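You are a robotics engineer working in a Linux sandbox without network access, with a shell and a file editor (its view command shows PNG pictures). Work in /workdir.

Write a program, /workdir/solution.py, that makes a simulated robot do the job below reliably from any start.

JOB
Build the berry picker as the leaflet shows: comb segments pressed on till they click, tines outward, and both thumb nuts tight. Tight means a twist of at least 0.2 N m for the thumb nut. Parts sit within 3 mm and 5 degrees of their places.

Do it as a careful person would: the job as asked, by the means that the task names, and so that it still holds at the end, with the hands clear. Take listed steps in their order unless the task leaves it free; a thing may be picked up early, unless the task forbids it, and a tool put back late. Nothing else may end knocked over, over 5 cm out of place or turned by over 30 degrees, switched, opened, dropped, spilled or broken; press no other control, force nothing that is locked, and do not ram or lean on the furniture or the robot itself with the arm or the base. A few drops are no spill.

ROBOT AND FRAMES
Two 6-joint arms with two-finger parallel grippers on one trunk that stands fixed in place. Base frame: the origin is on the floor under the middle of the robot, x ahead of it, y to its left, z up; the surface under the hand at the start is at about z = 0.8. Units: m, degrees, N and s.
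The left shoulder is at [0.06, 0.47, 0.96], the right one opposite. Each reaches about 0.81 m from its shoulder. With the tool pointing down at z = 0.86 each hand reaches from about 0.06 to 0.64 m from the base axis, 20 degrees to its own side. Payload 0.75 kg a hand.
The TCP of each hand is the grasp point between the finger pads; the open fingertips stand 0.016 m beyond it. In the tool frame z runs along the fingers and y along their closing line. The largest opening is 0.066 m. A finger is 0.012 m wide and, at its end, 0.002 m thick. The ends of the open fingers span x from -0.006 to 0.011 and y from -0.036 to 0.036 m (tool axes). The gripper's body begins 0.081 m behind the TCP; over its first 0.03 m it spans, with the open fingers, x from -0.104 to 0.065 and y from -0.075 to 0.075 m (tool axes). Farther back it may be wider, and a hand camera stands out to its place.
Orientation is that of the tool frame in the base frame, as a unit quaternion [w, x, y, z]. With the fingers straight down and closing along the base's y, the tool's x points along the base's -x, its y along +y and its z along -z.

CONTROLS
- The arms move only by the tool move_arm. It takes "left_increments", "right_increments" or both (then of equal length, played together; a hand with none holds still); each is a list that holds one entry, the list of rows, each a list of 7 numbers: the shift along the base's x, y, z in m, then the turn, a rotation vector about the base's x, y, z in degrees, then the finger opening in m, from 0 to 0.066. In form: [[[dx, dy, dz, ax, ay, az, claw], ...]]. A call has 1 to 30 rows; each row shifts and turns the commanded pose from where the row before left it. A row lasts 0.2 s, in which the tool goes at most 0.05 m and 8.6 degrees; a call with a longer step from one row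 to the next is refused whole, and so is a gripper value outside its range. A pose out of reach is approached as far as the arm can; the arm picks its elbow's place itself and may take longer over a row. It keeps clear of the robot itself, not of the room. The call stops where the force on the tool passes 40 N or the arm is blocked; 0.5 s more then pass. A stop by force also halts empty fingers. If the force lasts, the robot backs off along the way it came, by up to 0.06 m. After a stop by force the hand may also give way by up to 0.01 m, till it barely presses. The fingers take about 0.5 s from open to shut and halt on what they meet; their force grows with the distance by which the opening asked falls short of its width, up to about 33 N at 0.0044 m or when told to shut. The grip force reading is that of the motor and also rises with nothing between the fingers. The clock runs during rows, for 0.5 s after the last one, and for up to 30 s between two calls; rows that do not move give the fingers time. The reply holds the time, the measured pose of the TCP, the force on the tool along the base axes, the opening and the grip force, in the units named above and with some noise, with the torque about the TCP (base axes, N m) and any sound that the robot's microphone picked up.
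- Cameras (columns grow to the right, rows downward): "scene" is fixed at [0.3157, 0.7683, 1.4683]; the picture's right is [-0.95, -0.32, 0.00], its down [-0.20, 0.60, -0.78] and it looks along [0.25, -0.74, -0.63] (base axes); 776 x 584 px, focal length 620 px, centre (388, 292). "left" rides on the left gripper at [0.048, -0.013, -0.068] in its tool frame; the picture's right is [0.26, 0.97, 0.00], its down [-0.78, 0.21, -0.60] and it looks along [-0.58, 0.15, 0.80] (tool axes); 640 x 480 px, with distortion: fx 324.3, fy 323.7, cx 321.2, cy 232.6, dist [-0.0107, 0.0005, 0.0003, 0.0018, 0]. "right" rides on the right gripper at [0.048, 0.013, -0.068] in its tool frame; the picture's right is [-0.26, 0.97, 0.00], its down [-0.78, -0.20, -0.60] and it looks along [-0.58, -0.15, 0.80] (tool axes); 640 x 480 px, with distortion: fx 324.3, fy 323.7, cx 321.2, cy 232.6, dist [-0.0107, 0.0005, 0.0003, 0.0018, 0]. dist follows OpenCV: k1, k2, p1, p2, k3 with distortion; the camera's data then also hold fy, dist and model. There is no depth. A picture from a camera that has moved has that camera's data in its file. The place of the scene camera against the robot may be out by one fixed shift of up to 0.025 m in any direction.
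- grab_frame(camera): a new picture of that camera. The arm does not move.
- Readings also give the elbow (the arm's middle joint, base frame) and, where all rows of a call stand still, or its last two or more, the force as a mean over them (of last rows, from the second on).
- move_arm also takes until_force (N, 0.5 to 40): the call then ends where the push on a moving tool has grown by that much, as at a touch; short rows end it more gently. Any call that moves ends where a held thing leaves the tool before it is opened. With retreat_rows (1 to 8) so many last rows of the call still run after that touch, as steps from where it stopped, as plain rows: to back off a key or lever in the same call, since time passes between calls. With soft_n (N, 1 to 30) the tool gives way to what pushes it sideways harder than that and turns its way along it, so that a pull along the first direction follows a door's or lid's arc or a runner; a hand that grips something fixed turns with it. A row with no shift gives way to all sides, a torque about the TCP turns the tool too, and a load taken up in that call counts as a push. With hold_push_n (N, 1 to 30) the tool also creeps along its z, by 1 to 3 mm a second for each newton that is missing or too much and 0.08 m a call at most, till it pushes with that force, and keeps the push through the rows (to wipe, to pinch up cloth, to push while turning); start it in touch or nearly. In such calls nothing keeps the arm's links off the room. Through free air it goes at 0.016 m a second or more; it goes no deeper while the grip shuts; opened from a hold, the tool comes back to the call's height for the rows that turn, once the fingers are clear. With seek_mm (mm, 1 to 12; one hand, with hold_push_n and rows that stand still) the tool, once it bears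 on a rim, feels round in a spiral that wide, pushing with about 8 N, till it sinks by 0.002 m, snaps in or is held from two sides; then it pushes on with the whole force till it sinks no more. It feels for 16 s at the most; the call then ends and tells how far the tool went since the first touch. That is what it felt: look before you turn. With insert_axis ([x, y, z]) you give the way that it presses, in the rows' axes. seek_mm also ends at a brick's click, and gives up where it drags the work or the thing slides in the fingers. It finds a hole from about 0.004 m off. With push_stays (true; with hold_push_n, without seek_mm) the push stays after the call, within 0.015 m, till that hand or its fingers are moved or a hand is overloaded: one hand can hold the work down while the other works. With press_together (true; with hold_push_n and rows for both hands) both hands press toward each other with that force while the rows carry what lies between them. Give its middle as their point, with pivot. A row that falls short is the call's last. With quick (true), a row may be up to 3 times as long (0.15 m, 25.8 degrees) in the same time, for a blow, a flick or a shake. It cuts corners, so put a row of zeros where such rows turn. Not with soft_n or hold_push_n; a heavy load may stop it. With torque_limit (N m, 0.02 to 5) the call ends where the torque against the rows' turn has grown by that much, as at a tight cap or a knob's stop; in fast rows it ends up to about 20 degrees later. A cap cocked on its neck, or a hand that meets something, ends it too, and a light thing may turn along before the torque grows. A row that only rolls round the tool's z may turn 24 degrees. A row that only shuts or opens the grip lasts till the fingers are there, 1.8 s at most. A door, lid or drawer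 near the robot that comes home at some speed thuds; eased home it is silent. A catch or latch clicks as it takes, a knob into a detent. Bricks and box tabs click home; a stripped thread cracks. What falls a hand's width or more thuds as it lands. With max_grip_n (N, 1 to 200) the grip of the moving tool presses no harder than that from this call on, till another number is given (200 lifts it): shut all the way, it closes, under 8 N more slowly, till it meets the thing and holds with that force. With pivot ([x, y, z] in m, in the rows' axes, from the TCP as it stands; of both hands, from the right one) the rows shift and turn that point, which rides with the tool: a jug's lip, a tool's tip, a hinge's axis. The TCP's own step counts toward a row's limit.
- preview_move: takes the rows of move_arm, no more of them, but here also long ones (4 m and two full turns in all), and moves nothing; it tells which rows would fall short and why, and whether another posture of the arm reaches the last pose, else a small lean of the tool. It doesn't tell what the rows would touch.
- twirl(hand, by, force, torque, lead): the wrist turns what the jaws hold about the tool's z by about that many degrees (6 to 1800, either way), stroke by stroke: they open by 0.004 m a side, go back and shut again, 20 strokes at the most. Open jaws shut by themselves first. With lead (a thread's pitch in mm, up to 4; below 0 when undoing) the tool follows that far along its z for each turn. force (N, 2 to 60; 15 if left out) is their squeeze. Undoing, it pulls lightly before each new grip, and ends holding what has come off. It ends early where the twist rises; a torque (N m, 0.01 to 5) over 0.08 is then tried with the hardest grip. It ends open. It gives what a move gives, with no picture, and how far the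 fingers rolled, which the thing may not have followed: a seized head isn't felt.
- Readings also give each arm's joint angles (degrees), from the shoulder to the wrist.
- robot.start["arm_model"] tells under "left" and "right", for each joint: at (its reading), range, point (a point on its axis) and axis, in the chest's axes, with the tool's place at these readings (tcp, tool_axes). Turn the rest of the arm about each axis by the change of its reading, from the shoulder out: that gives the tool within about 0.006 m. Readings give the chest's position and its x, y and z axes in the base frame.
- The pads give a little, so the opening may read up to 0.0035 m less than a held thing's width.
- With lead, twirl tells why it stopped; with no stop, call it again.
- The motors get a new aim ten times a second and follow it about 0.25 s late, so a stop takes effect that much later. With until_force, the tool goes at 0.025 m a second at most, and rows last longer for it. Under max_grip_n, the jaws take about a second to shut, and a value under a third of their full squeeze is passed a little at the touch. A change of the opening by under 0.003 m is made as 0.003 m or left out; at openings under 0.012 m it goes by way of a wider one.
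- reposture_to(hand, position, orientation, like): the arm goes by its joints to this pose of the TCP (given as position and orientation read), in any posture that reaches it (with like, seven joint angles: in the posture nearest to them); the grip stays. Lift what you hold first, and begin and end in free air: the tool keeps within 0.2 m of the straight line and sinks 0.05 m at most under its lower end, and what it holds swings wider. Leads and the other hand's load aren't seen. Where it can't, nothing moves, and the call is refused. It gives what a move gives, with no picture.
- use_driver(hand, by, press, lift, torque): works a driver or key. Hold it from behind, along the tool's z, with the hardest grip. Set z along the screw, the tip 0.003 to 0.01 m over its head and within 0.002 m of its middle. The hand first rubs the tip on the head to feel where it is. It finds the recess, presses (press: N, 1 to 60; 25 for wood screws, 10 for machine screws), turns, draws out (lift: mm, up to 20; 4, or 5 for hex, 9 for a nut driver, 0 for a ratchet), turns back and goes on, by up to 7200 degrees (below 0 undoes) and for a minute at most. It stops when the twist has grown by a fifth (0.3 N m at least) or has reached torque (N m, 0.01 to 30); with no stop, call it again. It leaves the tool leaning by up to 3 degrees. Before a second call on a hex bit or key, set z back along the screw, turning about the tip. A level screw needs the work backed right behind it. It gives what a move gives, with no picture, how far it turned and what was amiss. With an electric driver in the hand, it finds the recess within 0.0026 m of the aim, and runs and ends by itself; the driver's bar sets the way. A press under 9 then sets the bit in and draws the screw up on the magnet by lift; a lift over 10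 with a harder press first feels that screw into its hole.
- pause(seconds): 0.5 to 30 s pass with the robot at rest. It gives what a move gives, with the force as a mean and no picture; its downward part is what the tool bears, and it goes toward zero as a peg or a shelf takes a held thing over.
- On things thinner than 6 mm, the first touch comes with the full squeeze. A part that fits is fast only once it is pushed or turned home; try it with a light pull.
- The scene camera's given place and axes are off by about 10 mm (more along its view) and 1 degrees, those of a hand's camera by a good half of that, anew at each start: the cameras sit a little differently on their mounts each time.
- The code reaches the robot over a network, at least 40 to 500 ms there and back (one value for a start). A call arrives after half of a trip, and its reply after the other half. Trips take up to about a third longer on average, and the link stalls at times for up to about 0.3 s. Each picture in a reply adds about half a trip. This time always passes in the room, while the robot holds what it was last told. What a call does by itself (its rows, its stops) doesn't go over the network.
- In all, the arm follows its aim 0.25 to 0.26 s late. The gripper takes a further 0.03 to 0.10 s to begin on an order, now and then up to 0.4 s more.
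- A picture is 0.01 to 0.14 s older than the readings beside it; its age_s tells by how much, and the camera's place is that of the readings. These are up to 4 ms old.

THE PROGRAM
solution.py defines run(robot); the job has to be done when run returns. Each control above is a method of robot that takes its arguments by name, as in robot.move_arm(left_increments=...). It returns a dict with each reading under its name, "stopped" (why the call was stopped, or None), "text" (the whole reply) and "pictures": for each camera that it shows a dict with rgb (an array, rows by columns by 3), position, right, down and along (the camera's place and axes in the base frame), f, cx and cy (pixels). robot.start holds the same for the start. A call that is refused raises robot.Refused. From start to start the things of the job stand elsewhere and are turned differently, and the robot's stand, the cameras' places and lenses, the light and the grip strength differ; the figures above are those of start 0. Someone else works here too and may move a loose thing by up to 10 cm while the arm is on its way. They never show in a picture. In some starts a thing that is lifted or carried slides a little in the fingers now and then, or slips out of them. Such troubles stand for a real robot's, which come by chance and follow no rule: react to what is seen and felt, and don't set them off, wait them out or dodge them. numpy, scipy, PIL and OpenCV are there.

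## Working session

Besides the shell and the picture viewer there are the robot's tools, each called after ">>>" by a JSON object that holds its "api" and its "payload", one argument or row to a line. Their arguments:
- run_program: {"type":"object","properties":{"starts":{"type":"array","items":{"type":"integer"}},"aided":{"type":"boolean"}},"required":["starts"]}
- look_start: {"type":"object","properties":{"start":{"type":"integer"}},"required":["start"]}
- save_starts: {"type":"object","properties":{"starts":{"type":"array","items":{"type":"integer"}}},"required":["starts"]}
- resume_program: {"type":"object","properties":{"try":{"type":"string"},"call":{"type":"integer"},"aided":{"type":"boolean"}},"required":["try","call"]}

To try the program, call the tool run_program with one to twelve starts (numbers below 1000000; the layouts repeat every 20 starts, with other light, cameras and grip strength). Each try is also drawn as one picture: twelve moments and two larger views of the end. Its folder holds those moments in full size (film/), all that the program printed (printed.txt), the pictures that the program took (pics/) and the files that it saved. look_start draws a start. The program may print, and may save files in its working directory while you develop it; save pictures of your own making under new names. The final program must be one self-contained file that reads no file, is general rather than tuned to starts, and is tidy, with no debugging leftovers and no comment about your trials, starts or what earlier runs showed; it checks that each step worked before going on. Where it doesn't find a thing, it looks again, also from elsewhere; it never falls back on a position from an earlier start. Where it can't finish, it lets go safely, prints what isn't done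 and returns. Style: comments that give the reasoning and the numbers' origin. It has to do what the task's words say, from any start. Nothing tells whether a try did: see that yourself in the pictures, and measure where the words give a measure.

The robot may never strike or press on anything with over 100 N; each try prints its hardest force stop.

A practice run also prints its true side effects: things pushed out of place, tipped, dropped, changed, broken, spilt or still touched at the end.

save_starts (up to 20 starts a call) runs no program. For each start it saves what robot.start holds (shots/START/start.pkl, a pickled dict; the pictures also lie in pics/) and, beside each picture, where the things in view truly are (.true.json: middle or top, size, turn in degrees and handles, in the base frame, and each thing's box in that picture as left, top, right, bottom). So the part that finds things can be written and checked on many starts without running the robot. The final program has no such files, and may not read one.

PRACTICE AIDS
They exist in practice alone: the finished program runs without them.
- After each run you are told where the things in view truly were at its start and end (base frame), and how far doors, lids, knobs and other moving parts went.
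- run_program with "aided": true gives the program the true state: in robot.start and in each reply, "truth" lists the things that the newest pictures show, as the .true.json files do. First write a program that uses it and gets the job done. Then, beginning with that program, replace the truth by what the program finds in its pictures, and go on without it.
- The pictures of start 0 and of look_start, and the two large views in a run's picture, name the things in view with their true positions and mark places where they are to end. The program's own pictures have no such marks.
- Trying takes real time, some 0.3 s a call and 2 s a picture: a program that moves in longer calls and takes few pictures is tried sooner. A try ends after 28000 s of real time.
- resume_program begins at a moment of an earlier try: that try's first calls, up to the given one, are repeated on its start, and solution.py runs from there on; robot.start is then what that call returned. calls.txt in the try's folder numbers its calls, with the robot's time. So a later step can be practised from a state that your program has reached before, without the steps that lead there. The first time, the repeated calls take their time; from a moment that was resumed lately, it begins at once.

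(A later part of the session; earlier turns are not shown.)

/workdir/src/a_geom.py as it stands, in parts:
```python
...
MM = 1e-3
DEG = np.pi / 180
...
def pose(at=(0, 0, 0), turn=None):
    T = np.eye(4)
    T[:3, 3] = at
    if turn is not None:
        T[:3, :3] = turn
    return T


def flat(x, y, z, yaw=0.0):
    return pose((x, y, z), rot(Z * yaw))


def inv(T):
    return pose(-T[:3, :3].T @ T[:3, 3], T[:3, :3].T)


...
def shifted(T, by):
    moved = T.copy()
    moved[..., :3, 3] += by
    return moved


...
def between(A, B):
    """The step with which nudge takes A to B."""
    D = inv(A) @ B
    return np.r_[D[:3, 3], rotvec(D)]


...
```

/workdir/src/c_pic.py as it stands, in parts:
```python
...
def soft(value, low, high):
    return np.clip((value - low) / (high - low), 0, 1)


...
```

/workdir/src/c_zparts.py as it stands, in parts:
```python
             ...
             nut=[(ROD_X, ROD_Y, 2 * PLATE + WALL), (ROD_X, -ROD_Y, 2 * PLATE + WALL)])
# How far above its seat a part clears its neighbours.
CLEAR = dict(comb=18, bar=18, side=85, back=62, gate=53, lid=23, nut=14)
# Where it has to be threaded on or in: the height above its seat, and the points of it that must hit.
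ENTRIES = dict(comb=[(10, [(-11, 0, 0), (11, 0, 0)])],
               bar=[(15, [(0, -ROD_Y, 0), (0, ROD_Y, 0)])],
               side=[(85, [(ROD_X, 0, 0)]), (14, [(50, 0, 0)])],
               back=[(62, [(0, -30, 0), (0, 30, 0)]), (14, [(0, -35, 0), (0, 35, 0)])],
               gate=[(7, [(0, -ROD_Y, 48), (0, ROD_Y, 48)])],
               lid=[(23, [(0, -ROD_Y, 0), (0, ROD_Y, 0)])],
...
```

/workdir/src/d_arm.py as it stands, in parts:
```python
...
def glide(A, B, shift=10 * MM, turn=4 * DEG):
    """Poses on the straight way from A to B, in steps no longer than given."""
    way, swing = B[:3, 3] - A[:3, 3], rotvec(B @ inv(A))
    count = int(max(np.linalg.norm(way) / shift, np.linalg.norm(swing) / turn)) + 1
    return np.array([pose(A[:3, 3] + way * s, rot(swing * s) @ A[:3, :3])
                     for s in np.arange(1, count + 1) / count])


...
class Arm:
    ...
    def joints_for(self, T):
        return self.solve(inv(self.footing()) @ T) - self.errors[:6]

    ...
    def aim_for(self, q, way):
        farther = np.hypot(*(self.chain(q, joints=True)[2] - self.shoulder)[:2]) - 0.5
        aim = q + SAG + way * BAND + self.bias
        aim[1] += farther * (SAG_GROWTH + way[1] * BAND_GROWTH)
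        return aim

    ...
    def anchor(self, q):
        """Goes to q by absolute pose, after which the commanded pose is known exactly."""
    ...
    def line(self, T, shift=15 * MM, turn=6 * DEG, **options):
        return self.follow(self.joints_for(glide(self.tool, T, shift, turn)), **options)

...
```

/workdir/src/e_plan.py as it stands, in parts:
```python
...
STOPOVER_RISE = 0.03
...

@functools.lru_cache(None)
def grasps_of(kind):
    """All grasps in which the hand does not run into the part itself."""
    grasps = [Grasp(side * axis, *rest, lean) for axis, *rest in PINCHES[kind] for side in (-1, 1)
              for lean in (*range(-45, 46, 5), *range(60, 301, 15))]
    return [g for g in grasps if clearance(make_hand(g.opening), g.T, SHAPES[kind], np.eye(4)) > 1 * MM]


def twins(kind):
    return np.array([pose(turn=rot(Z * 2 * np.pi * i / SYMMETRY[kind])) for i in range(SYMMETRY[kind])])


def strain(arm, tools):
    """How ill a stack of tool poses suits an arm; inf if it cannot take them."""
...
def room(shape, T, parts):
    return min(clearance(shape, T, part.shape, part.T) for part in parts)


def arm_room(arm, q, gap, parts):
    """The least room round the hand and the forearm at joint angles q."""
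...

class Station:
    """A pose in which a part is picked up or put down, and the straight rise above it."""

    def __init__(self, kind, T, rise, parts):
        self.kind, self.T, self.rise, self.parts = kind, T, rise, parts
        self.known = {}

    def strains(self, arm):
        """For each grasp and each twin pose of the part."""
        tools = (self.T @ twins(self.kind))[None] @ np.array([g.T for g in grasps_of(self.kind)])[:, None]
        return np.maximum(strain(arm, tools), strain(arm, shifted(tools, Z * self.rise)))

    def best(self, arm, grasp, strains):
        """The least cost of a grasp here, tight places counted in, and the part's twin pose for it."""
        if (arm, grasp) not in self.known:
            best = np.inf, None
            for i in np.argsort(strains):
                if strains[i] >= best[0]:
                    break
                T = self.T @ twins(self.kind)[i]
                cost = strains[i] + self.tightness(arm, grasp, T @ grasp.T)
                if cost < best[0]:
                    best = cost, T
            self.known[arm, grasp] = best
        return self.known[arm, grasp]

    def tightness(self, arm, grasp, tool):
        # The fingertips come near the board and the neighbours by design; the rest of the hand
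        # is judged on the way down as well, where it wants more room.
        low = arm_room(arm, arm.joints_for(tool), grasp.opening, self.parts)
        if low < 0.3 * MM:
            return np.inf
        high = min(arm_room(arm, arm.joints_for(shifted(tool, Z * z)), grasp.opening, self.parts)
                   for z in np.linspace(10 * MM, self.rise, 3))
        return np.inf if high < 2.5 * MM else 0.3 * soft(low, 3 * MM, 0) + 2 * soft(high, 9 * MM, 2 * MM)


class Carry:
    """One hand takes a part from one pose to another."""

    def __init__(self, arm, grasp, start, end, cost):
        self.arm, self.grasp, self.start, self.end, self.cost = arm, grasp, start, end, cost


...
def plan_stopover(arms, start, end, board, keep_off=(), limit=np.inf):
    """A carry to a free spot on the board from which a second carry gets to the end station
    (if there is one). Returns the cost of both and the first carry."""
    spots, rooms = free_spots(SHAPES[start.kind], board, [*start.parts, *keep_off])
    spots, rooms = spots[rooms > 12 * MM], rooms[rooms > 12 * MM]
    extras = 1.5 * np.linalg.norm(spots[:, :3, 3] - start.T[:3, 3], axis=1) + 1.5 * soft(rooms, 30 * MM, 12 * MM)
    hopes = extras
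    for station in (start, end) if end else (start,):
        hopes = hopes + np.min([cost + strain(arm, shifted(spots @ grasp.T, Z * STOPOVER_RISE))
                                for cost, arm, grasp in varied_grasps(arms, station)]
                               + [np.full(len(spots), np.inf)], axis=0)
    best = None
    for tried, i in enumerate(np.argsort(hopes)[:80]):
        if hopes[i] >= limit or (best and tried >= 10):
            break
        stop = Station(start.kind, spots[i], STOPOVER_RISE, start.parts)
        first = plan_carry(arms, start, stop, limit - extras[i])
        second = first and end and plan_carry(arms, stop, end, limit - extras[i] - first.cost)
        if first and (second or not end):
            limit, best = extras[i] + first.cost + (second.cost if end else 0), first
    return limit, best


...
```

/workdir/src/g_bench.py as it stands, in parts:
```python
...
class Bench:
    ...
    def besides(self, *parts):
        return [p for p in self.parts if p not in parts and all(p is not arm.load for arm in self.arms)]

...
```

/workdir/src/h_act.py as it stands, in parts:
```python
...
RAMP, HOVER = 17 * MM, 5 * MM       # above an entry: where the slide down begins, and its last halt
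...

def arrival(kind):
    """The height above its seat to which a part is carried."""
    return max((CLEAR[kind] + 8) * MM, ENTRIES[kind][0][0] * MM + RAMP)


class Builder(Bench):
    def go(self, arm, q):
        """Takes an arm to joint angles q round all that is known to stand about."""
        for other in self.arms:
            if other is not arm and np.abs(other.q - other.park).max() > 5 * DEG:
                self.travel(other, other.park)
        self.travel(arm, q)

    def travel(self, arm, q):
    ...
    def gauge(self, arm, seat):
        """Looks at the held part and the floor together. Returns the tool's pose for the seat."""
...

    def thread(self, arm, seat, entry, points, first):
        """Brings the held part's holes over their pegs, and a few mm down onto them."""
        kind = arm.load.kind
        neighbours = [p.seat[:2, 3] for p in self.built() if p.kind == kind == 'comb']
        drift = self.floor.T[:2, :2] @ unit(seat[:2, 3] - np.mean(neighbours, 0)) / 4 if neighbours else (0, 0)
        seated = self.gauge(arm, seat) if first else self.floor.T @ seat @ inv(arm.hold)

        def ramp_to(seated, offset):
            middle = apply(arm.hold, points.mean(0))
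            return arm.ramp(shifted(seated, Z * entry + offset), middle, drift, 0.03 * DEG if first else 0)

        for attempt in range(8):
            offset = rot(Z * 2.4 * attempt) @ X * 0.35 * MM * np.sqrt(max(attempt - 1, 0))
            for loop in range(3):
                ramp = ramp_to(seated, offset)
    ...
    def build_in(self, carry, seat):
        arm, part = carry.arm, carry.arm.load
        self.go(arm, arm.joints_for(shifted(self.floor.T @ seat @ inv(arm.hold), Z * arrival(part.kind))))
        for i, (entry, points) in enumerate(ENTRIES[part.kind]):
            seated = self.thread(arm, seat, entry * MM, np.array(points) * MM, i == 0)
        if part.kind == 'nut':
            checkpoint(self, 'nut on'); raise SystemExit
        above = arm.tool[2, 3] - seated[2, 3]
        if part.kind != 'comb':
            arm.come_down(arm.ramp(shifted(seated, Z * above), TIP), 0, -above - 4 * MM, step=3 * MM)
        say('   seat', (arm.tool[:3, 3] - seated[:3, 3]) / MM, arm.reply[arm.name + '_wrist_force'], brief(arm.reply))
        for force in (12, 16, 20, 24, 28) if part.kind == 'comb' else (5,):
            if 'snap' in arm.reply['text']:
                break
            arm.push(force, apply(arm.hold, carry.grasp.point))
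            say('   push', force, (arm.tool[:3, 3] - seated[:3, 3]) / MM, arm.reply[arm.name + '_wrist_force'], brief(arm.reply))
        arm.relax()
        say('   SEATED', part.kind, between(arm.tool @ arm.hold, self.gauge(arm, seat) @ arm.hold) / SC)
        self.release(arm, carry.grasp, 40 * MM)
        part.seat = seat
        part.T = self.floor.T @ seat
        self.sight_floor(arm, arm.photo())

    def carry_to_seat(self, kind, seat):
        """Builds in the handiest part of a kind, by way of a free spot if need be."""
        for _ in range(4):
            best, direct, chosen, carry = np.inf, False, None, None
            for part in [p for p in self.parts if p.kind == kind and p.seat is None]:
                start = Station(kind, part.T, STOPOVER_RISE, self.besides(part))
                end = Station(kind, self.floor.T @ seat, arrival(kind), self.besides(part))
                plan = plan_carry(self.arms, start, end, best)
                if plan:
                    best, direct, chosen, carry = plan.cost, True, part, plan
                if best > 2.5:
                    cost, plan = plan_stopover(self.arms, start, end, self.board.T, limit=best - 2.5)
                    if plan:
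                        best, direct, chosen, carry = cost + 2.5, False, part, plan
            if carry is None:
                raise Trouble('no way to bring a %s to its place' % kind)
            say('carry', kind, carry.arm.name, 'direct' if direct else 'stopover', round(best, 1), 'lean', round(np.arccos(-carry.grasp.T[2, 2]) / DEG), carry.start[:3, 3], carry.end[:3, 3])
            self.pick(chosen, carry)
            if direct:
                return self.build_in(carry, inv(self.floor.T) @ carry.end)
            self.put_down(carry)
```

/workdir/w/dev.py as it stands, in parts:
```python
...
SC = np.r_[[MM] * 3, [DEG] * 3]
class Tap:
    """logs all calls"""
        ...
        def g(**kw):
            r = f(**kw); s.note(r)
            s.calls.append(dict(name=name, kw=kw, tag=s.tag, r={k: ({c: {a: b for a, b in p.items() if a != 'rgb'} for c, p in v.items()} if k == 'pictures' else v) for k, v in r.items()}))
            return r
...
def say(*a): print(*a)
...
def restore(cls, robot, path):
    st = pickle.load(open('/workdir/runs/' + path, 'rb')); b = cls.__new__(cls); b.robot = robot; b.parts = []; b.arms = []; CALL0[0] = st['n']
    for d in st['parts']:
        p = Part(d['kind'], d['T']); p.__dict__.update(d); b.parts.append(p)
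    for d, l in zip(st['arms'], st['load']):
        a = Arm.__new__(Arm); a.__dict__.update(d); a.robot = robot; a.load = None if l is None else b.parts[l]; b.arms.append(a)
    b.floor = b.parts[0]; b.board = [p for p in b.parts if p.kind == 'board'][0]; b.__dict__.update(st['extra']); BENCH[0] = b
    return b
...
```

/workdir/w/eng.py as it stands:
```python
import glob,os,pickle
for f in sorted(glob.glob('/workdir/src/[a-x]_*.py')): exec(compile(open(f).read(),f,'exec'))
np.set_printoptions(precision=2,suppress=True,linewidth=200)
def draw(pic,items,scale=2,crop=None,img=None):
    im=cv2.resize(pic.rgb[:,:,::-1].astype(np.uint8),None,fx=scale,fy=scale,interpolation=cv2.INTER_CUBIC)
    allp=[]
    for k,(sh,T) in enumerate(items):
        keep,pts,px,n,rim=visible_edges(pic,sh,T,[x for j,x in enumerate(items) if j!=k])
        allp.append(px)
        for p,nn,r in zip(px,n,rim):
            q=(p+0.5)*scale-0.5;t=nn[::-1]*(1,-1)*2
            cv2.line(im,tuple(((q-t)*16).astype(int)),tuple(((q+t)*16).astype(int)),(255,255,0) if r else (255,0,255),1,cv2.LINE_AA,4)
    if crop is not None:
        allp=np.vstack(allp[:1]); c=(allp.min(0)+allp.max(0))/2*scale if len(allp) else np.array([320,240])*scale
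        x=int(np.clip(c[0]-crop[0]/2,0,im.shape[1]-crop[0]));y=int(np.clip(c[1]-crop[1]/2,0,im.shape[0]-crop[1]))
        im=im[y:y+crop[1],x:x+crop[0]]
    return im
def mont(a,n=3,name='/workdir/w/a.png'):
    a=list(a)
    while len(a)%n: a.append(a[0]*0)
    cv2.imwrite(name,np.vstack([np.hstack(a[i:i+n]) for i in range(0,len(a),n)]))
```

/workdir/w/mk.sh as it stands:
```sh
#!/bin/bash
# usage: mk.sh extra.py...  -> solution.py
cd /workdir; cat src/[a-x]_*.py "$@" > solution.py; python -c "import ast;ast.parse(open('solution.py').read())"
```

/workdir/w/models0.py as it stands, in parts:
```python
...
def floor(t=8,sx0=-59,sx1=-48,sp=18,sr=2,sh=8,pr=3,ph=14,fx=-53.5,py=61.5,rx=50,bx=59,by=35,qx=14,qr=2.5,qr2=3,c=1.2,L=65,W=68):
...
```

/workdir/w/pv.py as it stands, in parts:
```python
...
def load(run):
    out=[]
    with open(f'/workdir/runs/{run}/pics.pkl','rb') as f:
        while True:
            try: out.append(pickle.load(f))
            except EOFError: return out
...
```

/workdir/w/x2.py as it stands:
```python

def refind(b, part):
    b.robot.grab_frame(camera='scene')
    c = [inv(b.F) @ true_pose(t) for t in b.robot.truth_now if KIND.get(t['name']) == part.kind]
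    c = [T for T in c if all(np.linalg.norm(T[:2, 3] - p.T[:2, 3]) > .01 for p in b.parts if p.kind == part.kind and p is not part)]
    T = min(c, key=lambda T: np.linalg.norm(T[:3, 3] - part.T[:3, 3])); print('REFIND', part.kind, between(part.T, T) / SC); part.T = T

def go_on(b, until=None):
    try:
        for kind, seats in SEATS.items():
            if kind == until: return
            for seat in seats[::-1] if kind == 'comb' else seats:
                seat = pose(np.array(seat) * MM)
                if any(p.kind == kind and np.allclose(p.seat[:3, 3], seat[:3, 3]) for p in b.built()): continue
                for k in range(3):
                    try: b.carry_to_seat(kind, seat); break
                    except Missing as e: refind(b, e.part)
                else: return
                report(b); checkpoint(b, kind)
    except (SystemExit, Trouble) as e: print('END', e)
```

```bash
cd /workdir; tail -3 runs/015_start6/calls.txt; head -2 runs/015_start6/calls.txt; cat >> w/dev.py <<'E'

def auto_restore(cls, robot):
    import glob
    s = os.getcwd().split('start')[-1]
    for f in sorted(glob.glob(f'/workdir/runs/*_start{s}/ck_*.pkl'), reverse=True):
        n = f.split('ck_')[-1][:-4]
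        try: L = [l.split() for l in open(os.path.dirname(f) + '/calls.txt')]
        except OSError: continue
        if any(l[0] == n and abs(float(l[1]) - robot.start['time_s']) < .06 for l in L):
            print('restored', f); return restore(cls, robot, f.split('runs/')[1])
    raise SystemExit('no checkpoint')
E
cat > w/r5.py <<'E'

@quiet
def run(robot):
    robot = Tap(robot); b = auto_restore(Builder, robot); go_on(b)
E
w/mk.sh w/dev.py w/x2.py w/r5.py
```

```text
232 453.4 s move_arm
233 455.3 s move_arm
234 455.6 s grab_frame
1 1.7 s reposture_to
2 3.6 s reposture_to
```

>>> {"api": "resume_program", "payload": {
  "try": "014_start6",
  "call": 169,
  "aided": true
}}

```text
start 6: the program ran to its end; ended at 720 s after 219 calls; force stops 0; side effects: picker back is still touched; picture: runs/017_start6/film.png
truly, at the start (base frame, m): clamp bar middle [0.435, -0.215, 0.829], turned -90.0 degrees; picker side middle [0.505, 0.335, 0.852], turned -90.0 degrees; picker side middle [0.505, 0.275, 0.852], turned -90.0 degrees; picker back middle [0.555, -0.195, 0.852], turned -90.0 degrees; berry gate middle [0.505, -0.195, 0.847], turned -90.0 degrees; handle plate middle [0.317, -0.272, 0.84], turned -179.0 degrees; comb segment middle [0.345, 0.407, 0.824], turned -90.0 degrees; comb segment middle [0.345, 0.359, 0.824], turned -90.0 degrees; comb segment middle [0.345, 0.311, 0.824], turned -90.0 degrees; comb segment middle [0.342, 0.264, 0.824], turned -104.0 degrees; comb segment middle [0.359, 0.178, 0.824], turned -139.0 degrees; comb segment middle [0.268, 0.065, 0.824], turned 29.0 degrees; thumb nut middle [0.322, -0.076, 0.823], turned 169.0 degrees; thumb nut middle [0.462, -0.097, 0.823], turned 142.0 degrees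; picker floor middle [0.425, 0.055, 0.862], turned -90.0 degrees; picker work board middle [0.445, 0.055, 0.807], turned -90.0 degrees
truly, at the end (base frame, m): clamp bar middle [0.371, 0.057, 0.839], turned -88.0 degrees; picker side middle [0.423, 0.119, 0.856], turned -87.0 degrees; picker side middle [0.427, -0.003, 0.856], turned -90.0 degrees; picker back middle [0.484, 0.054, 0.884], turned 93.0 degrees; berry gate middle [0.504, -0.195, 0.847], turned -90.0 degrees; handle plate middle [0.317, -0.272, 0.84], turned -179.0 degrees; comb segment middle [0.334, 0.011, 0.834], turned -88.0 degrees; comb segment middle [0.331, 0.101, 0.834], turned -88.0 degrees; comb segment middle [0.332, 0.083, 0.834], turned -88.0 degrees; comb segment middle [0.332, 0.065, 0.834], turned -88.0 degrees; comb segment middle [0.333, 0.029, 0.834], turned -88.0 degrees; comb segment middle [0.333, 0.047, 0.834], turned -88.0 degrees; thumb nut middle [0.322, -0.076, 0.823], turned 169.0 degrees; thumb nut middle [0.462, -0.097, 0.823], turned 142.0 degrees; picker floor middle [0.425, 0.058, 0.862], turned -88.0 degrees; picker work board middle [0.445, 0.055, 0.807], turned -90.0 degrees
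   ENTRY back 7 loops 1 next 3 sunk [[-0.0, 0.1, 1.8], [-0.0, 0.1, 1.4]] [1.8, -2.5, 7.9] time_s: 718.0
   ENTRY back 7 loops 1 next None sunk [[0.0, 0.2, 1.8], [-0.2, 0.2, 1.4]] [0.3, -0.7, 7.8] time_s: 719.8
END the back does not go on
```

```bash
cd /workdir; cat > w/lg.sh <<'E'
#!/bin/bash
grep "carry\|REFIND\|REFUSED\|ENTRY\|SEATED\|push\|SLID\|   seat\|CHECK\|END\|Error\|NOT SEEN\|gap\|TRUTH\|^[A-Z]" /workdir/runs/$1/log.txt | cut -c1-${2:-190}
E
chmod +x w/lg.sh; w/lg.sh 017_start6
```

```text
carry comb left direct 2.0 lean 5 [-0.04  0.35  0.  ] [-0.05 -0.04  0.01]
   gap 0.0215 0.022
   ENTRY comb 0 loops 1 next 6 sunk [[-1.5, 0.6, 1.4], [-1.5, 0.6, 1.3]] [8.9, -14.9, 0.0] time_s: 348.2
   ENTRY comb 0 loops 1 next 9 sunk [[-0.3, 0.5, 5.2], [-0.3, 0.6, 5.4]] [-5.4, 8.5, 9.2] time_s: 350.0
   seat [ 0.41 -0.46  4.7 ] [-5.4, 8.5, 9.2] time_s: 350.0
   push 12 [ 0.73 -0.8  -1.07] [-4.3, 6.7, 16.0] time_s: 351.8 | heard: snap
   SEATED comb [ 0.14 -0.01  0.15  0.23 -0.54  0.52]
TRUTH floor [0. 0. 0.] [('comb', -53.5, -46.0, 10.0, 0, 0), ('comb', -53.5, 44.0, 10.0, 0, 0), ('comb', -54.5, 26.0, 11.0, 0, 0), ('comb', -54.5, 8.0, 10.0, 0, 0), ('comb', -53.5, -28.0, 10.
CHECKPOINT 193 comb cpu 2 t 357.5 66.9
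carry bar right direct 0.7 lean 10 [ 0.01 -0.27  0.  ] [-0.05 -0.    0.01]
   gap 0.0192 0.019600000000000003
   ENTRY bar 0 loops 3 next 3 sunk [[0.1, 1.2, 5.6], [-0.2, 1.2, 5.9]] [-6.1, -10.9, -0.2] time_s: 405.2
   seat [0.38 0.59 0.15] [3.9, 2.2, 5.4] time_s: 407.6
   push 5 [ 0.52  0.61 -0.22] [5.8, 9.7, 11.2] time_s: 409.3
   SEATED bar [-0.57 -0.06 -0.35 -0.32  0.58 -0.04]
TRUTH floor [0. 0. 0.] [('bar', -54.0, 0.0, 10.0, 0, 1), ('comb', -53.5, -45.0, 10.0, 0, 0), ('comb', -53.5, 45.0, 10.0, 0, 0), ('comb', -53.5, 27.0, 10.0, 0, 1), ('comb', -53.5, 9.0, 10.0, 
CHECKPOINT 226 bar cpu 4 t 363.6 414.9
carry side left direct 0.0 lean 0 [0.08 0.28 0.01] [-0.    0.06  0.01]
   gap 0.012 0.013000000000000001
   ENTRY side 0 loops 2 next 3 sunk [[0.3, 0.8, 5.9]] [1.0, -2.7, 3.8] time_s: 458.0
   ENTRY side 0 loops 1 next 3 sunk [[-0.9, -0.0, 5.5]] [1.9, -2.2, 3.1] time_s: 467.6
   seat [ 1.08 -0.01  0.29] [1.4, -0.9, 9.7] time_s: 469.9
   push 5 [0.98 0.09 0.3 ] [-2.9, 3.0, 11.8] time_s: 471.8
   SEATED side [-0.26 -0.54 -1.31  0.   -0.08  0.28]
TRUTH floor [0. 2. 1.] [('bar', -54.0, -0.1, 10.0, 0, 1), ('side', 0.1, 62.0, 10.0, 0, 0), ('comb', -54.3, -45.4, 10.0, 0, 0), ('comb', -53.7, 44.6, 10.0, 0, 0), ('comb', -54.0, 26.6, 10.0, 
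CHECKPOINT 260 side cpu 6 t 477.2 420.5
carry side left direct 2.4 lean 15 [0.08 0.22 0.01] [ 0.   -0.06  0.01]
   gap 0.0123 0.013000000000000001
   ENTRY side 0 loops 1 next 3 sunk [[-0.1, -0.0, 4.0]] [10.5, -18.1, 2.0] time_s: 507.4
   ENTRY side 0 loops 1 next 3 sunk [[-0.1, -1.1, 6.4]] [1.7, -2.8, 3.3] time_s: 517.5
   seat [ 0.42  0.57 -0.5 ] [1.0, -3.8, 8.4] time_s: 519.6
   push 5 [ 0.44  0.27 -0.81] [5.8, -9.5, 13.6] time_s: 521.5
   SEATED side [-0.78 -0.05 -0.64  0.31  0.65 -0.01]
TRUTH floor [-1.  2.  0.] [('bar', -54.0, 0.0, 10.0, 1, 1), ('side', 0.0, 62.0, 10.0, 0, 0), ('side', 1.0, -62.0, 10.0, 0, 0), ('comb', -53.5, -46.0, 10.0, 0, 0), ('comb', -54.5, 44.0, 10.0,
CHECKPOINT 288 side cpu 9 t 527.2 420.5
carry back right stopover 4.2 lean 5 [ 0.13 -0.25  0.01] [-0.16 -0.15  0.  ]
   gap 0.0111 0.012
carry back left direct 0.9 lean 10 [-0.16 -0.15  0.  ] [0.06 0.   0.01]
   gap 0.0111 0.012
   ENTRY back 0 loops 1 next 3 sunk [[-0.6, 2.0, 1.3], [-0.8, 2.0, 0.7]] [15.5, -13.3, 4.5] time_s: 613.0
   ENTRY back 0 loops 1 next None sunk [[1.3, -1.8, 8.1], [1.0, -1.8, 8.0]] [-5.2, 5.0, 2.5] time_s: 614.7
   NOT SEEN in the hand
   NOT SEEN in the hand
   NOT SEEN in the hand
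   ENTRY back 0 loops 3 next 3 sunk [[-1.1, 0.3, 1.7], [-0.9, 0.3, 1.5]] [7.4, -5.8, 11.7] time_s: 635.7
   ENTRY back 0 loops 3 next None sunk [[-1.1, 0.3, 1.8], [-0.9, 0.3, 1.6]] [-3.4, 3.2, 10.2] time_s: 637.5
   NOT SEEN in the hand
   NOT SEEN in the hand
   ENTRY back 1 loops 2 next 3 sunk [[-0.6, 0.7, 1.7], [-0.6, 0.7, 1.3]] [9.5, -8.0, 10.3] time_s: 652.7
   ENTRY back 1 loops 2 next None sunk [[-0.6, 0.9, 1.8], [-0.7, 0.9, 1.3]] [0.9, -0.7, 9.6] time_s: 654.5
   NOT SEEN in the hand
   ENTRY back 2 loops 1 next 3 sunk [[-1.3, 0.9, 1.8], [-1.1, 0.9, 1.3]] [7.8, -6.9, 10.3] time_s: 663.5
   ENTRY back 2 loops 1 next None sunk [[-1.2, 1.0, 1.9], [-1.1, 1.0, 1.2]] [-6.5, 6.0, 8.3] time_s: 665.3
   NOT SEEN in the hand
   ENTRY back 3 loops 1 next 3 sunk [[-0.4, 1.2, 1.7], [-0.4, 1.2, 1.4]] [6.5, -6.1, 9.5] time_s: 674.5
   ENTRY back 3 loops 1 next None sunk [[-0.4, 1.4, 1.8], [-0.4, 1.4, 1.3]] [0.0, -0.8, 9.2] time_s: 676.3
   NOT SEEN in the hand
   ENTRY back 4 loops 1 next 3 sunk [[-0.6, 0.6, 1.9], [-0.4, 0.6, 1.6]] [9.0, -6.0, 10.8] time_s: 685.4
   ENTRY back 4 loops 1 next None sunk [[-0.3, 0.4, 1.8], [-0.1, 0.4, 1.7]] [-8.3, 6.4, 5.4] time_s: 687.1
   NOT SEEN in the hand
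   ENTRY back 5 loops 1 next 3 sunk [[-1.4, 0.7, 2.1], [-1.6, 0.7, 2.0]] [8.8, -8.6, 9.6] time_s: 696.2
   ENTRY back 5 loops 1 next None sunk [[-1.1, 0.5, 2.1], [-1.3, 0.5, 2.0]] [-8.6, 7.8, 7.0] time_s: 698.0
   NOT SEEN in the hand
   ENTRY back 6 loops 1 next 3 sunk [[-1.3, 1.8, 2.1], [-1.4, 1.8, 1.8]] [8.1, -7.0, 9.5] time_s: 707.2
   ENTRY back 6 loops 1 next None sunk [[-1.3, 1.9, 2.1], [-1.3, 1.8, 1.7]] [-2.9, 1.3, 7.1] time_s: 709.0
   NOT SEEN in the hand
   ENTRY back 7 loops 1 next 3 sunk [[-0.0, 0.1, 1.8], [-0.0, 0.1, 1.4]] [1.8, -2.5, 7.9] time_s: 718.0
   ENTRY back 7 loops 1 next None sunk [[0.0, 0.2, 1.8], [-0.2, 0.2, 1.4]] [0.3, -0.7, 7.8] time_s: 719.8
END the back does not go on
```

```bash
cd /workdir; grep -n "" runs/017_start6/log.txt | sed -n '/carry back left/,+62p' | cut -c1-170
```

```text
169:carry back left direct 0.9 lean 10 [-0.16 -0.15  0.  ] [0.06 0.   0.01]
170:  [pic 37 call 312]
171:   fit back 0.66 n80 [ 0.9 -0.7 -1.5  0.1  0.  -0.2]
172:  [pic 38 call 314]
173:   fit back 0.68 n80 [-0.9  1.7 -1.6  0.1  0.   0.1]
174:   hover [ 0.58 -0.33 -0.82  0.23  0.01 -0.24]
175:   at part [-0.42 -1.06 -0.62 -0.04  0.08  0.2 ]
176:   gap 0.0111 0.012
177:  [pic 39 call 320]
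178:   fit held back 0.58 n57 [-0.   0.1 -0.2  0.1  0.   0. ]
179:  [pic 40 call 322]
180:   fit held back 0.55 n58 [ 0.   0.2 -0.2  0.1  0.  -0.1]
181:   fit floor 0.40 n941 [ 0.4 -1.5  0.9  0.   0.2  0.2]
182:   fit floor 0.40 n942 [ 0.4 -1.5  0.9  0.   0.2  0.2]
183:   hover [0.16 1.   1.78] [ 0.23 -0.21  0.  ]
184:  [pic 41 call 326]
185:   fit held back 0.51 n57 [ 0.   0.2 -0.2  0.1  0.  -0. ]
186:   fit floor 0.39 n910 [ 0.2 -0.8  0.7  0.   0.2 -0.1]
187:   fit floor 0.39 n910 [ 0.1 -0.8  0.7  0.   0.2 -0.1]
188:   miss [[0.3, 1.0, 2.2], [0.3, 1.0, 1.9]]
189:   ENTRY back 0 loops 1 next 3 sunk [[-0.6, 2.0, 1.3], [-0.8, 2.0, 0.7]] [15.5, -13.3, 4.5] time_s: 613.0
190:   ENTRY back 0 loops 1 next None sunk [[1.3, -1.8, 8.1], [1.0, -1.8, 8.0]] [-5.2, 5.0, 2.5] time_s: 614.7
191:   hover [ 4.1  -0.33  6.33] [-0.58 -0.36  0.34]
192:  [pic 42 call 332]
193:   fit held back 0.13 n55 [-0.2 -0.  -0.   0.  -0.2  0.3]
194:   fit      slid? 0.21 n56 [-0.2  4.4 -3.   5.  -0.2  0.3]
195:   NOT SEEN in the hand
196:   fit floor 0.38 n638 [ 0.5 -1.2  0.5 -0.   0.1  0.1]
197:   fit floor 0.38 n640 [ 0.5 -1.1  0.5 -0.1  0.1  0.2]
198:   miss [[3.5, 0.7, 5.7], [3.7, 0.7, 6.3]]
199:   hover [ 0.11 -2.19  3.1 ] [-0.71  0.14  0.06]
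200:  [pic 43 call 336]
201:   fit held back 0.08 n55 [-0.1  0.1 -0.1 -0.  -0.1  0.2]
202:   fit      slid? 0.18 n56 [-0.1 -6.6 -5.8 -9.4 -0.1  0.1]
203:   NOT SEEN in the hand
204:   fit floor 0.39 n646 [ 0.6 -0.5  1.1 -0.1  0.2  0. ]
205:   fit floor 0.38 n646 [ 0.6 -0.5  1.1 -0.1  0.2  0. ]
206:   miss [[-0.2, -2.2, 2.1], [-0.2, -2.2, 3.0]]
207:   hover [ 0.83  0.21 -0.21] [ 0.07 -0.3   0.07]
208:  [pic 44 call 340]
209:   fit held back 0.15 n54 [-0.1  0.6 -0.3  0.2 -0.2  0.2]
210:   NOT SEEN in the hand
211:   fit floor 0.39 n605 [ 1.1  0.1  1.  -0.1  0.1  0.5]
212:   fit floor 0.39 n604 [ 1.1  0.1  1.  -0.1  0.1  0.5]
213:   miss [[0.6, -1.1, -0.2], [0.0, -1.1, -0.3]]
214:   ENTRY back 0 loops 3 next 3 sunk [[-1.1, 0.3, 1.7], [-0.9, 0.3, 1.5]] [7.4, -5.8, 11.7] time_s: 635.7
215:   ENTRY back 0 loops 3 next None sunk [[-1.1, 0.3, 1.8], [-0.9, 0.3, 1.6]] [-3.4, 3.2, 10.2] time_s: 637.5
216:   hover [-1.04  0.46 -4.2 ] [ 0.33  0.02 -0.13]
217:  [pic 45 call 346]
218:   fit held back 0.11 n55 [-0.2 -0.5  0.2 -0.2 -0.2  0.5]
219:   NOT SEEN in the hand
220:   fit floor 0.40 n605 [ 0.7  0.   1.1 -0.1  0.1  0.2]
221:   fit floor 0.40 n603 [ 0.7  0.   1.1 -0.1  0.1  0.2]
222:   miss [[-0.9, -0.1, -4.1], [-1.3, -0.2, -4.5]]
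223:   hover [-0.47  0.56 -1.04] [ 0.19  0.47 -0.1 ]
224:  [pic 46 call 350]
225:   fit held back 0.14 n54 [-0.2  0.7 -0.5  0.1 -0.3  0.1]
226:   NOT SEEN in the hand
227:   fit floor 0.41 n621 [ 0.4 -0.5  1.1 -0.1  0.1  0.1]
228:   fit floor 0.40 n611 [ 0.2 -0.6  1.  -0.1  0.1  0.1]
229:   miss [[-0.0, 0.5, -0.9], [-0.3, 0.5, -1.2]]
230:   ENTRY back 1 loops 2 next 3 sunk [[-0.6, 0.7, 1.7], [-0.6, 0.7, 1.3]] [9.5, -8.0, 10.3] time_s: 652.7
231:   ENTRY back 1 loops 2 next None sunk [[-0.6, 0.9, 1.8], [-0.7, 0.9, 1.3]] [0.9, -0.7, 9.6] time_s: 654.5
```

```bash
cd /workdir/w; python pv.py 017_start6 40,41,42,46 full; python - <<'E'
from pv import *
D=load('017_start6')
for i in (41,42,43,44,46,50):
    print(i,[(t['centre'],t['yaw'],t['tilt']) for t in D[i]['truth'] if t['name'] in('picker back',)], (D[i]['tool'][:3,3]/MM).round(1))
E
```

```text
41 [([0.483, 0.058, 0.925], 91.0, 1)] [ 57.9  23.  136.3]
42 [([0.486, 0.054, 0.891], 91.0, 30)] [61.1 23.2 91.7]
43 [([0.483, 0.05, 0.89], 91.0, 34)] [58.4 20.5 88.8]
44 [([0.484, 0.052, 0.888], 91.0, 37)] [59.2 22.1 86. ]
46 [([0.484, 0.054, 0.889], 92.0, 40)] [58.6 24.1 85.5]
50 [([0.485, 0.055, 0.89], 92.0, 41)] [59.6 25.2 85.9]
```

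View /workdir/w/a.png

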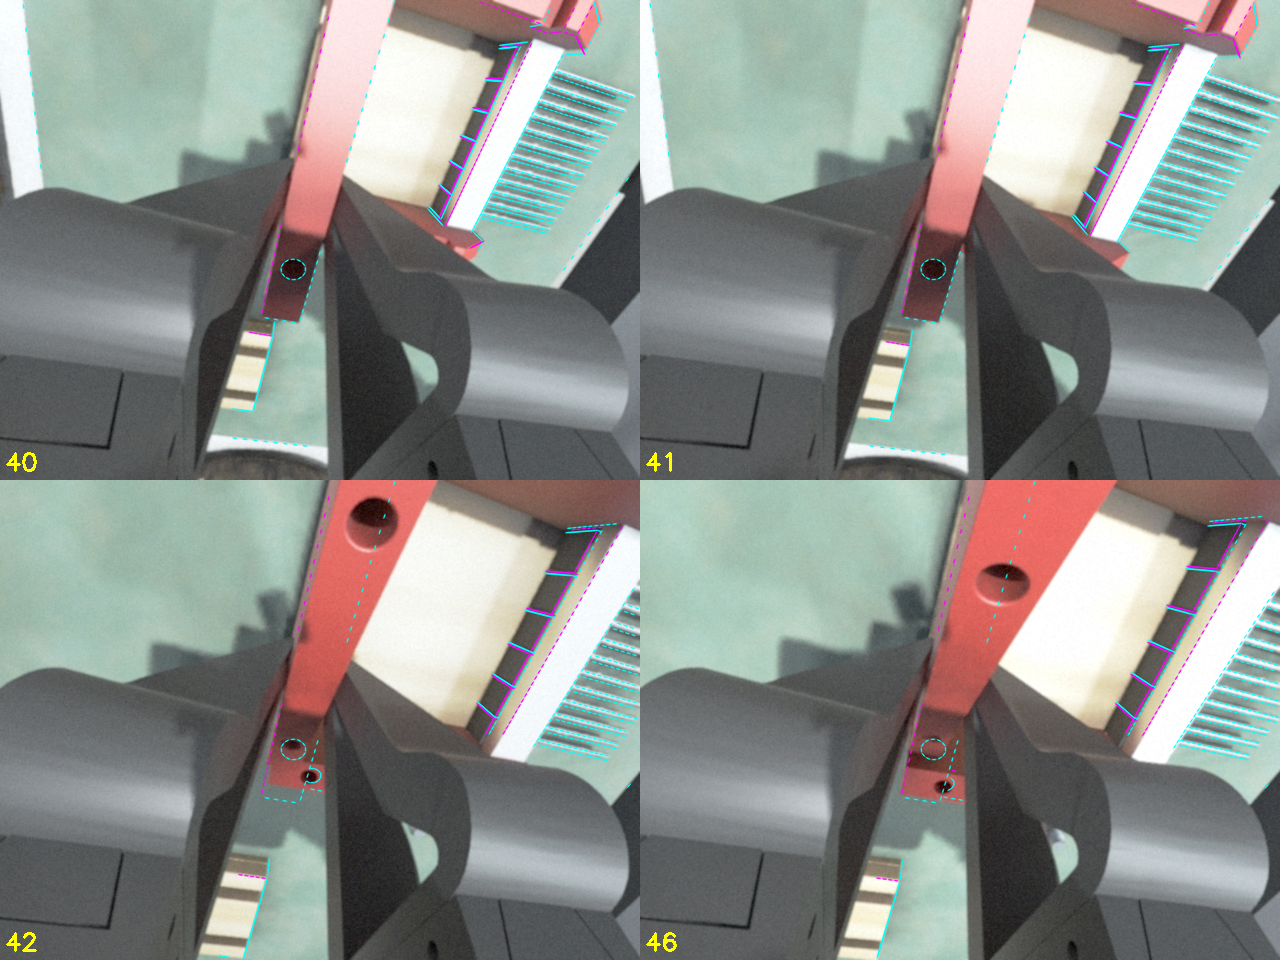

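```bash
cd /workdir; python - <<'E'
p='src/c_zparts.py'; s=open(p).read()
s=s.replace("""               back=[(62, [(0, -30, 0), (0, 30, 0)]), (14, [(0, -35, 0), (0, 35, 0)])],""","""               back=[(14, [(0, -35, 0), (0, 35, 0)])],""")
old=s[s.index("# How far above its seat a part clears"):s.index("# Where it has to be threaded")]
new='''# The way in, from where a part clears its neighbours: x and z from its seat, and a turn about z.
# The back has only 1 mm of play between the sides, so it goes in askew and is squared in there.
WAYS_IN = dict(comb=[(0, 27, 0)], bar=[(0, 32, 0)], side=[(0, 102, 0)], gate=[(0, 65, 0)], lid=[(0, 40, 0)],
               back=[(-22, 74, 28), (-22, 42, 28), (-22, 38, 0), (0, 34, 0)], nut=[(0, 31, 0)])
'''
s=s.replace(old,new)
open(p,'w').write(s)

p='src/e_plan.py'; s=open(p).read()
old=s[s.index("class Station:"):s.index("class Carry:")]
new='''class Station:
    """A pose in which a part is picked up or put down, and the poses on its way down to it."""

    def __init__(self, kind, T, parts, way=None):
        self.kind, self.T, self.parts = kind, T, parts
        way = way or [shifted(T, Z * STOPOVER_RISE)]
        self.way = np.array([*way, *glide(way[-1], shifted(T, Z * 10 * MM), 30 * MM)])
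        self.known = {}

    def strains(self, arm):
        """For each grasp and each twin pose of the part."""
        holds = twins(self.kind)[None] @ np.array([g.T for g in grasps_of(self.kind)])[:, None]
        return np.max([strain(arm, T @ holds) for T in (self.T, *self.way[:-1:2])], axis=0)

    def best(self, arm, grasp, strains):
        """The least cost of a grasp here, tight places counted in, and the part's twin pose for it."""
        if (arm, grasp) not in self.known:
            best = np.inf, None
            for i in np.argsort(strains):
                if strains[i] >= best[0]:
                    break
                twin = twins(self.kind)[i]
                cost = strains[i] + self.tightness(arm, grasp.opening, twin @ grasp.T)
                if cost < best[0]:
                    best = cost, self.T @ twin
            self.known[arm, grasp] = best
        return self.known[arm, grasp]

    def tightness(self, arm, opening, hold):
        # The fingertips come near the board and the neighbours by design; the rest of the hand
        # is judged on the way down as well, where it wants more room.
        low = arm_room(arm, arm.joints_for(self.T @ hold), opening, self.parts)
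        if low < 0.3 * MM:
            return np.inf
        high = min(arm_room(arm, q, opening, self.parts) for q in arm.joints_for(self.way @ hold))
        return np.inf if high < 2.5 * MM else 0.3 * soft(low, 3 * MM, 0) + 2 * soft(high, 9 * MM, 2 * MM)


def way_in(kind, T):
    return [T @ flat(x * MM, 0, z * MM, yaw * DEG) for x, z, yaw in WAYS_IN[kind]]


'''
s=s.replace(old,new)
s=s.replace("Station(start.kind, spots[i], STOPOVER_RISE, start.parts)","Station(start.kind, spots[i], start.parts)")
s=s.replace("def twins(kind):","@functools.lru_cache(None)\ndef twins(kind):")
open(p,'w').write(s)

p='src/h_act.py'; s=open(p).read()
old=s[s.index("def arrival(kind):"):s.index("class Builder")]
s=s.replace(old,"")
s=s.replace("Station(kind, part.T, STOPOVER_RISE, self.besides(part))","Station(kind, part.T, self.besides(part))")
s=s.replace("Station(kind, self.floor.T @ seat, arrival(kind), self.besides(part))","Station(kind, self.floor.T @ seat, self.besides(part), way_in(kind, self.floor.T @ seat))")
s=s.replace("""        self.go(arm, arm.joints_for(shifted(self.floor.T @ seat @ inv(arm.hold), Z * arrival(part.kind))))
        for i, (entry, points) in enumerate(ENTRIES[part.kind]):
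            seated = self.thread(arm, seat, entry * MM, np.array(points) * MM, i == 0)
""","""        place = pose(seat[:3, 3])
        twin = inv(place) @ seat
        self.go(arm, arm.joints_for(way_in(part.kind, self.floor.T @ place)[0] @ twin @ inv(arm.hold)))
        seated = self.gauge(arm, seat)
        way = np.array(way_in(part.kind, seated @ arm.hold @ inv(twin))) @ twin @ inv(arm.hold)
        if way[0][2, 3] - seated[2, 3] > ENTRIES[part.kind][0][0] * MM + RAMP + 5 * MM:
            arm.anchor(arm.aim_for(arm.joints_for(way[0]), np.zeros(6)))
            for T in way:
                arm.line(T, shift=6 * MM, turn=4 * DEG, rest=2)
                say('   way in', between(T, arm.tool) / SC, arm.reply[arm.name + '_wrist_force'])
        for i, (entry, points) in enumerate(ENTRIES[part.kind]):
            seated = self.thread(arm, seat, seated, entry * MM, np.array(points) * MM, i == 0)
""")
s=s.replace("def thread(self, arm, seat, entry, points, first):","def thread(self, arm, seat, seated, entry, points, first):")
s=s.replace("        seated = self.gauge(arm, seat) if first else self.floor.T @ seat @ inv(arm.hold)\n","")
open(p,'w').write(s)
E
w/mk.sh w/dev.py w/x2.py w/r5.py; sed -i 's/\\|gap/\\|gap\\|way in/' w/lg.sh
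```

```text
(no output)
```

>>> {"api": "resume_program", "payload": {
  "try": "017_start6",
  "call": 288,
  "aided": true
}}

```text
start 6: the program ran to its end; ended at 761 s after 122 calls; force stops 0; side effects: picker cover is still touched; picture: runs/018_start6/film.png
truly, at the start (base frame, m): clamp bar middle [0.435, -0.215, 0.829], turned -90.0 degrees; picker side middle [0.505, 0.335, 0.852], turned -90.0 degrees; picker side middle [0.505, 0.275, 0.852], turned -90.0 degrees; picker back middle [0.555, -0.195, 0.852], turned -90.0 degrees; berry gate middle [0.505, -0.195, 0.847], turned -90.0 degrees; handle plate middle [0.317, -0.272, 0.84], turned -179.0 degrees; comb segment middle [0.345, 0.407, 0.824], turned -90.0 degrees; comb segment middle [0.345, 0.359, 0.824], turned -90.0 degrees; comb segment middle [0.345, 0.311, 0.824], turned -90.0 degrees; comb segment middle [0.342, 0.264, 0.824], turned -104.0 degrees; comb segment middle [0.359, 0.178, 0.824], turned -139.0 degrees; comb segment middle [0.268, 0.065, 0.824], turned 29.0 degrees; thumb nut middle [0.322, -0.076, 0.823], turned 169.0 degrees; thumb nut middle [0.462, -0.097, 0.823], turned 142.0 degrees; picker floor middle [0.425, 0.055, 0.862], turned -90.0 degrees; picker work board middle [0.445, 0.055, 0.807], turned -90.0 degrees
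truly, at the end (base frame, m): clamp bar middle [0.37, 0.057, 0.839], turned -89.0 degrees; picker side middle [0.423, 0.118, 0.856], turned -88.0 degrees; picker side middle [0.425, -0.004, 0.856], turned -89.0 degrees; picker back middle [0.483, 0.058, 0.856], turned 91.0 degrees; berry gate middle [0.394, 0.054, 0.86], turned -90.0 degrees; handle plate middle [0.354, -0.079, 0.881], turned -10.0 degrees; comb segment middle [0.332, 0.011, 0.834], turned -89.0 degrees; comb segment middle [0.331, 0.101, 0.834], turned -89.0 degrees; comb segment middle [0.331, 0.083, 0.834], turned -89.0 degrees; comb segment middle [0.331, 0.065, 0.834], turned -89.0 degrees; comb segment middle [0.332, 0.029, 0.834], turned -89.0 degrees; comb segment middle [0.332, 0.047, 0.834], turned -89.0 degrees; thumb nut middle [0.321, -0.076, 0.823], turned 169.0 degrees; thumb nut middle [0.462, -0.097, 0.823], turned 142.0 degrees; picker floor middle [0.424, 0.057, 0.862], turned -89.0 degrees; picker work board middle [0.445, 0.055, 0.807], turned -90.0 degrees
  [pic 27 call 410]
   fit held lid 0.16 n127 [-0.4  0.   0.2 -0.1 -0.  -0.1]
END no free way for the left arm
```

```bash
cd /workdir; w/lg.sh 018_start6
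```

```text
carry back right stopover 3.5 lean 5 [ 0.13 -0.25  0.01] [-0.16 -0.13  0.  ]
   gap 0.0111 0.012
carry back left direct 0.3 lean 5 [-0.16 -0.13  0.  ] [0.06 0.   0.01]
   gap 0.0111 0.012
   way in [-0.34  1.24  0.12  0.21 -0.01  0.09] [-7.7, 8.0, -1.7]
   way in [ 0.76  0.38 -0.78  0.17  0.15  0.07] [0.5, -2.2, 3.9]
   way in [-0.64  1.7   1.1  -0.4  -0.23 -0.21] [-12.2, 10.2, -2.8]
   way in [-0.52  1.4   0.58 -0.41 -0.21 -0.19] [-16.9, 15.1, -3.6]
   ENTRY back 0 loops 3 next 3 sunk [[-0.5, 0.6, 5.1], [-0.4, 0.6, 4.9]] [0.5, -1.3, 3.7] time_s: 634.2
   seat [ 0.23 -0.6  -0.49] [2.7, -2.4, 6.3] time_s: 636.6
   push 5 [ 0.13 -0.6  -0.79] [-5.7, 5.5, 10.2] time_s: 638.4
   SEATED back [-0.27 -0.7   0.69 -0.27 -0.1   0.16]
TRUTH floor [-1.  2.  1.] [('bar', -54.0, 0.9, 10.0, 0, 1), ('side', 1.1, 61.0, 10.0, 1, 0), ('side', -0.1, -61.0, 10.0, -1, 0), ('back', 59.0, -0.0, 10.0, -180, 0), ('comb', -54.3, -44.4, 1
CHECKPOINT 347 back cpu 6 t 643.9 582.0
carry gate right direct 1.9 lean 20 [ 0.08 -0.25  0.01] [-0.03  0.    0.02]
   gap 0.0051 0.0078
   way in [-0.09 -0.48 -0.39 -0.12  0.21 -0.19] [1.2, 2.0, 3.4]
   ENTRY gate 0 loops 1 next 3 sunk [[0.8, 1.5, 8.6], [0.4, 1.5, 8.9]] [4.0, 3.1, 2.3] time_s: 684.9
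   seat [-0.55 -0.56 -2.56] [3.2, 3.8, 6.3] time_s: 686.5
   push 5 [-0.93 -0.85 -3.21] [-6.1, -6.1, 9.6] time_s: 688.3
   SEATED gate [0.63 1.79 2.68 0.02 0.05 0.13]
TRUTH floor [-1.  2.  1.] [('bar', -54.0, 0.9, 10.0, 0, 1), ('side', 0.1, 61.0, 10.0, 1, 0), ('side', -0.1, -61.0, 10.0, 0, 0), ('back', 59.0, -0.0, 10.0, -180, 0), ('gate', -29.0, -2.5, 19.
CHECKPOINT 375 gate cpu 9 t 650.1 694.3
carry lid right stopover 5.8 lean 0 [-0.11 -0.33 -0.  ] [-0.07 -0.13  0.  ]
   gap 0.0207 0.022
carry lid left direct 1.8 lean 15 [-0.06 -0.13  0.  ] [0.01 0.   0.07]
REFIND lid [-2.31  0.34 10.    0.    0.   -0.43]
carry lid left direct 2.0 lean 15 [-0.06 -0.14  0.01] [0.01 0.   0.07]
   gap 0.0208 0.022
END no free way for the left arm
```

```bash
cd /workdir; python - <<'E'
import pickle,numpy as np
st=pickle.load(open('runs/018_start6/ck_375.pkl','rb'))
for p in st['parts']: print(p['kind'],(p['T'][:3,3]*1000).round())
E
sed -n '/carry gate/,$p' runs/018_start6/log.txt | cut -c1-150
```

```text
floor [-1.  2.  0.]
bar [-55.   1.   9.]
side [-2. 63.  9.]
side [ -1. -60.   9.]
back [58.  2.  9.]
gate [-31.   1.  18.]
lid [-108. -327.   -1.]
comb [-55. -44.   9.]
comb [-56.  46.   9.]
comb [-56.  28.   9.]
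comb [-55.  10.   9.]
comb [-55. -26.   9.]
comb [-55.  -8.   9.]
nut [-103. -131.    0.]
nut [  37. -152.    0.]
board [20.  0.  0.]
surroundings [20.  0.  0.]
side_rack [ 90. 250.   0.]
back_rack [ 105. -250.    0.]
carry gate right direct 1.9 lean 20 [ 0.08 -0.25  0.01] [-0.03  0.    0.02]
  [pic 13 call 350]
   fit gate 0.79 n114 [-3.2 -0.9 -2.2  0.1  0.3 -0. ]
  [pic 14 call 352]
   fit gate 0.79 n107 [-2.8 -0.7 -2.6  0.1  0.3 -0. ]
   hover [-0.58  1.7  -0.28  0.1   0.01 -0.19]
   at part [-0.93 -0.88  0.55  0.03 -0.18 -0.18]
   gap 0.0051 0.0078
  [pic 15 call 359]
   fit held gate 0.46 n52 [-0.2  0.1  0.4  0.2 -0.1  0.1]
   fit      slid? 0.54 n52 [-0.  -0.8  2.4 -0.1 -0.   0. ]
  [pic 16 call 361]
   fit held gate 0.36 n53 [-0.   0.   0.2  0.1 -0.3  0. ]
   fit      slid? 0.50 n72 [  0.2   3.3 -23.3  -5.8   0.1  -0.1]
   fit floor 0.56 n645 [ 0.4 -0.2  0.4  0.  -0.3 -0.1]
   way in [-0.09 -0.48 -0.39 -0.12  0.21 -0.19] [1.2, 2.0, 3.4]
   hover [ 0.33 -0.15 -0.82] [-0.18  0.08  0.11]
  [pic 17 call 367]
   fit held gate 0.44 n52 [-0.1  0.1  0.3  0.1 -0.2  0. ]
   fit      slid? 0.53 n51 [ 1.3 -1.   2.7 -0.1 -1.5 -0.3]
   fit floor 0.46 n500 [-0.1  0.9  1.3  0.1 -0.1 -0. ]
   miss [[0.6, -0.6, -1.5], [0.3, -0.7, -2.0]]
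   ENTRY gate 0 loops 1 next 3 sunk [[0.8, 1.5, 8.6], [0.4, 1.5, 8.9]] [4.0, 3.1, 2.3] time_s: 684.9
   seat [-0.55 -0.56 -2.56] [3.2, 3.8, 6.3] time_s: 686.5
   push 5 [-0.93 -0.85 -3.21] [-6.1, -6.1, 9.6] time_s: 688.3
  [pic 18 call 372]
   fit held gate 0.36 n52 [-0.4  0.3  0.6  0.4 -0.3  0.4]
   fit      slid? 0.48 n50 [ 1.2 -0.6  4.2  1.  -1.5 -0.2]
   fit floor 0.41 n499 [ 0.7  0.9  0.9  0.1 -0.1 -0. ]
   fit floor 0.43 n515 [ 0.7  7.8  0.8  0.2 -0.2  0.2]
   SEATED gate [0.63 1.79 2.68 0.02 0.05 0.13]
  [pic 19 call 375]
   fit floor 0.45 n1151 [ 0.9  0.   0.6 -0.  -0.4 -0. ]
TRUTH floor [-1.  2.  1.] [('bar', -54.0, 0.9, 10.0, 0, 1), ('side', 0.1, 61.0, 10.0, 1, 0), ('side', -0.1, -61.0, 10.0, 0, 0), ('back', 59.0, -0.0, 1
CHECKPOINT 375 gate cpu 9 t 650.1 694.3
carry lid right stopover 5.8 lean 0 [-0.11 -0.33 -0.  ] [-0.07 -0.13  0.  ]
  [pic 20 call 378]
   fit lid 0.63 n217 [-1.2 -3.4 -1.2 -0.2 -0.   0.3]
  [pic 21 call 380]
   fit lid 0.56 n191 [-1.1 -2.6 -0.9 -0.2  0.1  0.2]
   hover [-0.9   0.1   1.08  0.02 -0.2  -0.29]
   at part [ 0.48  0.32  1.   -0.16  0.06  0.07]
   gap 0.0207 0.022
  [pic 22 call 386]
   fit held lid 0.49 n206 [ 0.5  0.3  0.2  0.3 -0.1  0. ]
  [pic 23 call 389]
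   fit held lid 0.54 n206 [ 0.4  0.3  0.1  0.3 -0.2  0.1]
   put down [ 1.01  6.19 -4.39 -0.66  0.82  0.42]
carry lid left direct 1.8 lean 15 [-0.06 -0.13  0.  ] [0.01 0.   0.07]
  [pic 24 call 398]
   fit lid 0.24 n174 [ 0.5 -1.6  0.3  0.   0.  -2.9]
REFIND lid [-2.31  0.34 10.    0.    0.   -0.43]
carry lid left direct 2.0 lean 15 [-0.06 -0.14  0.01] [0.01 0.   0.07]
  [pic 25 call 401]
   fit lid 0.40 n167 [ 1.9  7.5 -1.7  0.4 -0.4 -0.3]
  [pic 26 call 403]
   fit lid 0.38 n151 [ 0.3  3.9 -0.2  0.2 -0.1  0.3]
   hover [-3.58 -1.44  2.47 -0.11 -0.4  -0.2 ]
   at part [ 0.54 -1.7  -2.61  0.34 -0.03 -0.32]
   gap 0.0208 0.022
  [pic 27 call 410]
   fit held lid 0.16 n127 [-0.4  0.   0.2 -0.1 -0.  -0.1]
END no free way for the left arm
```

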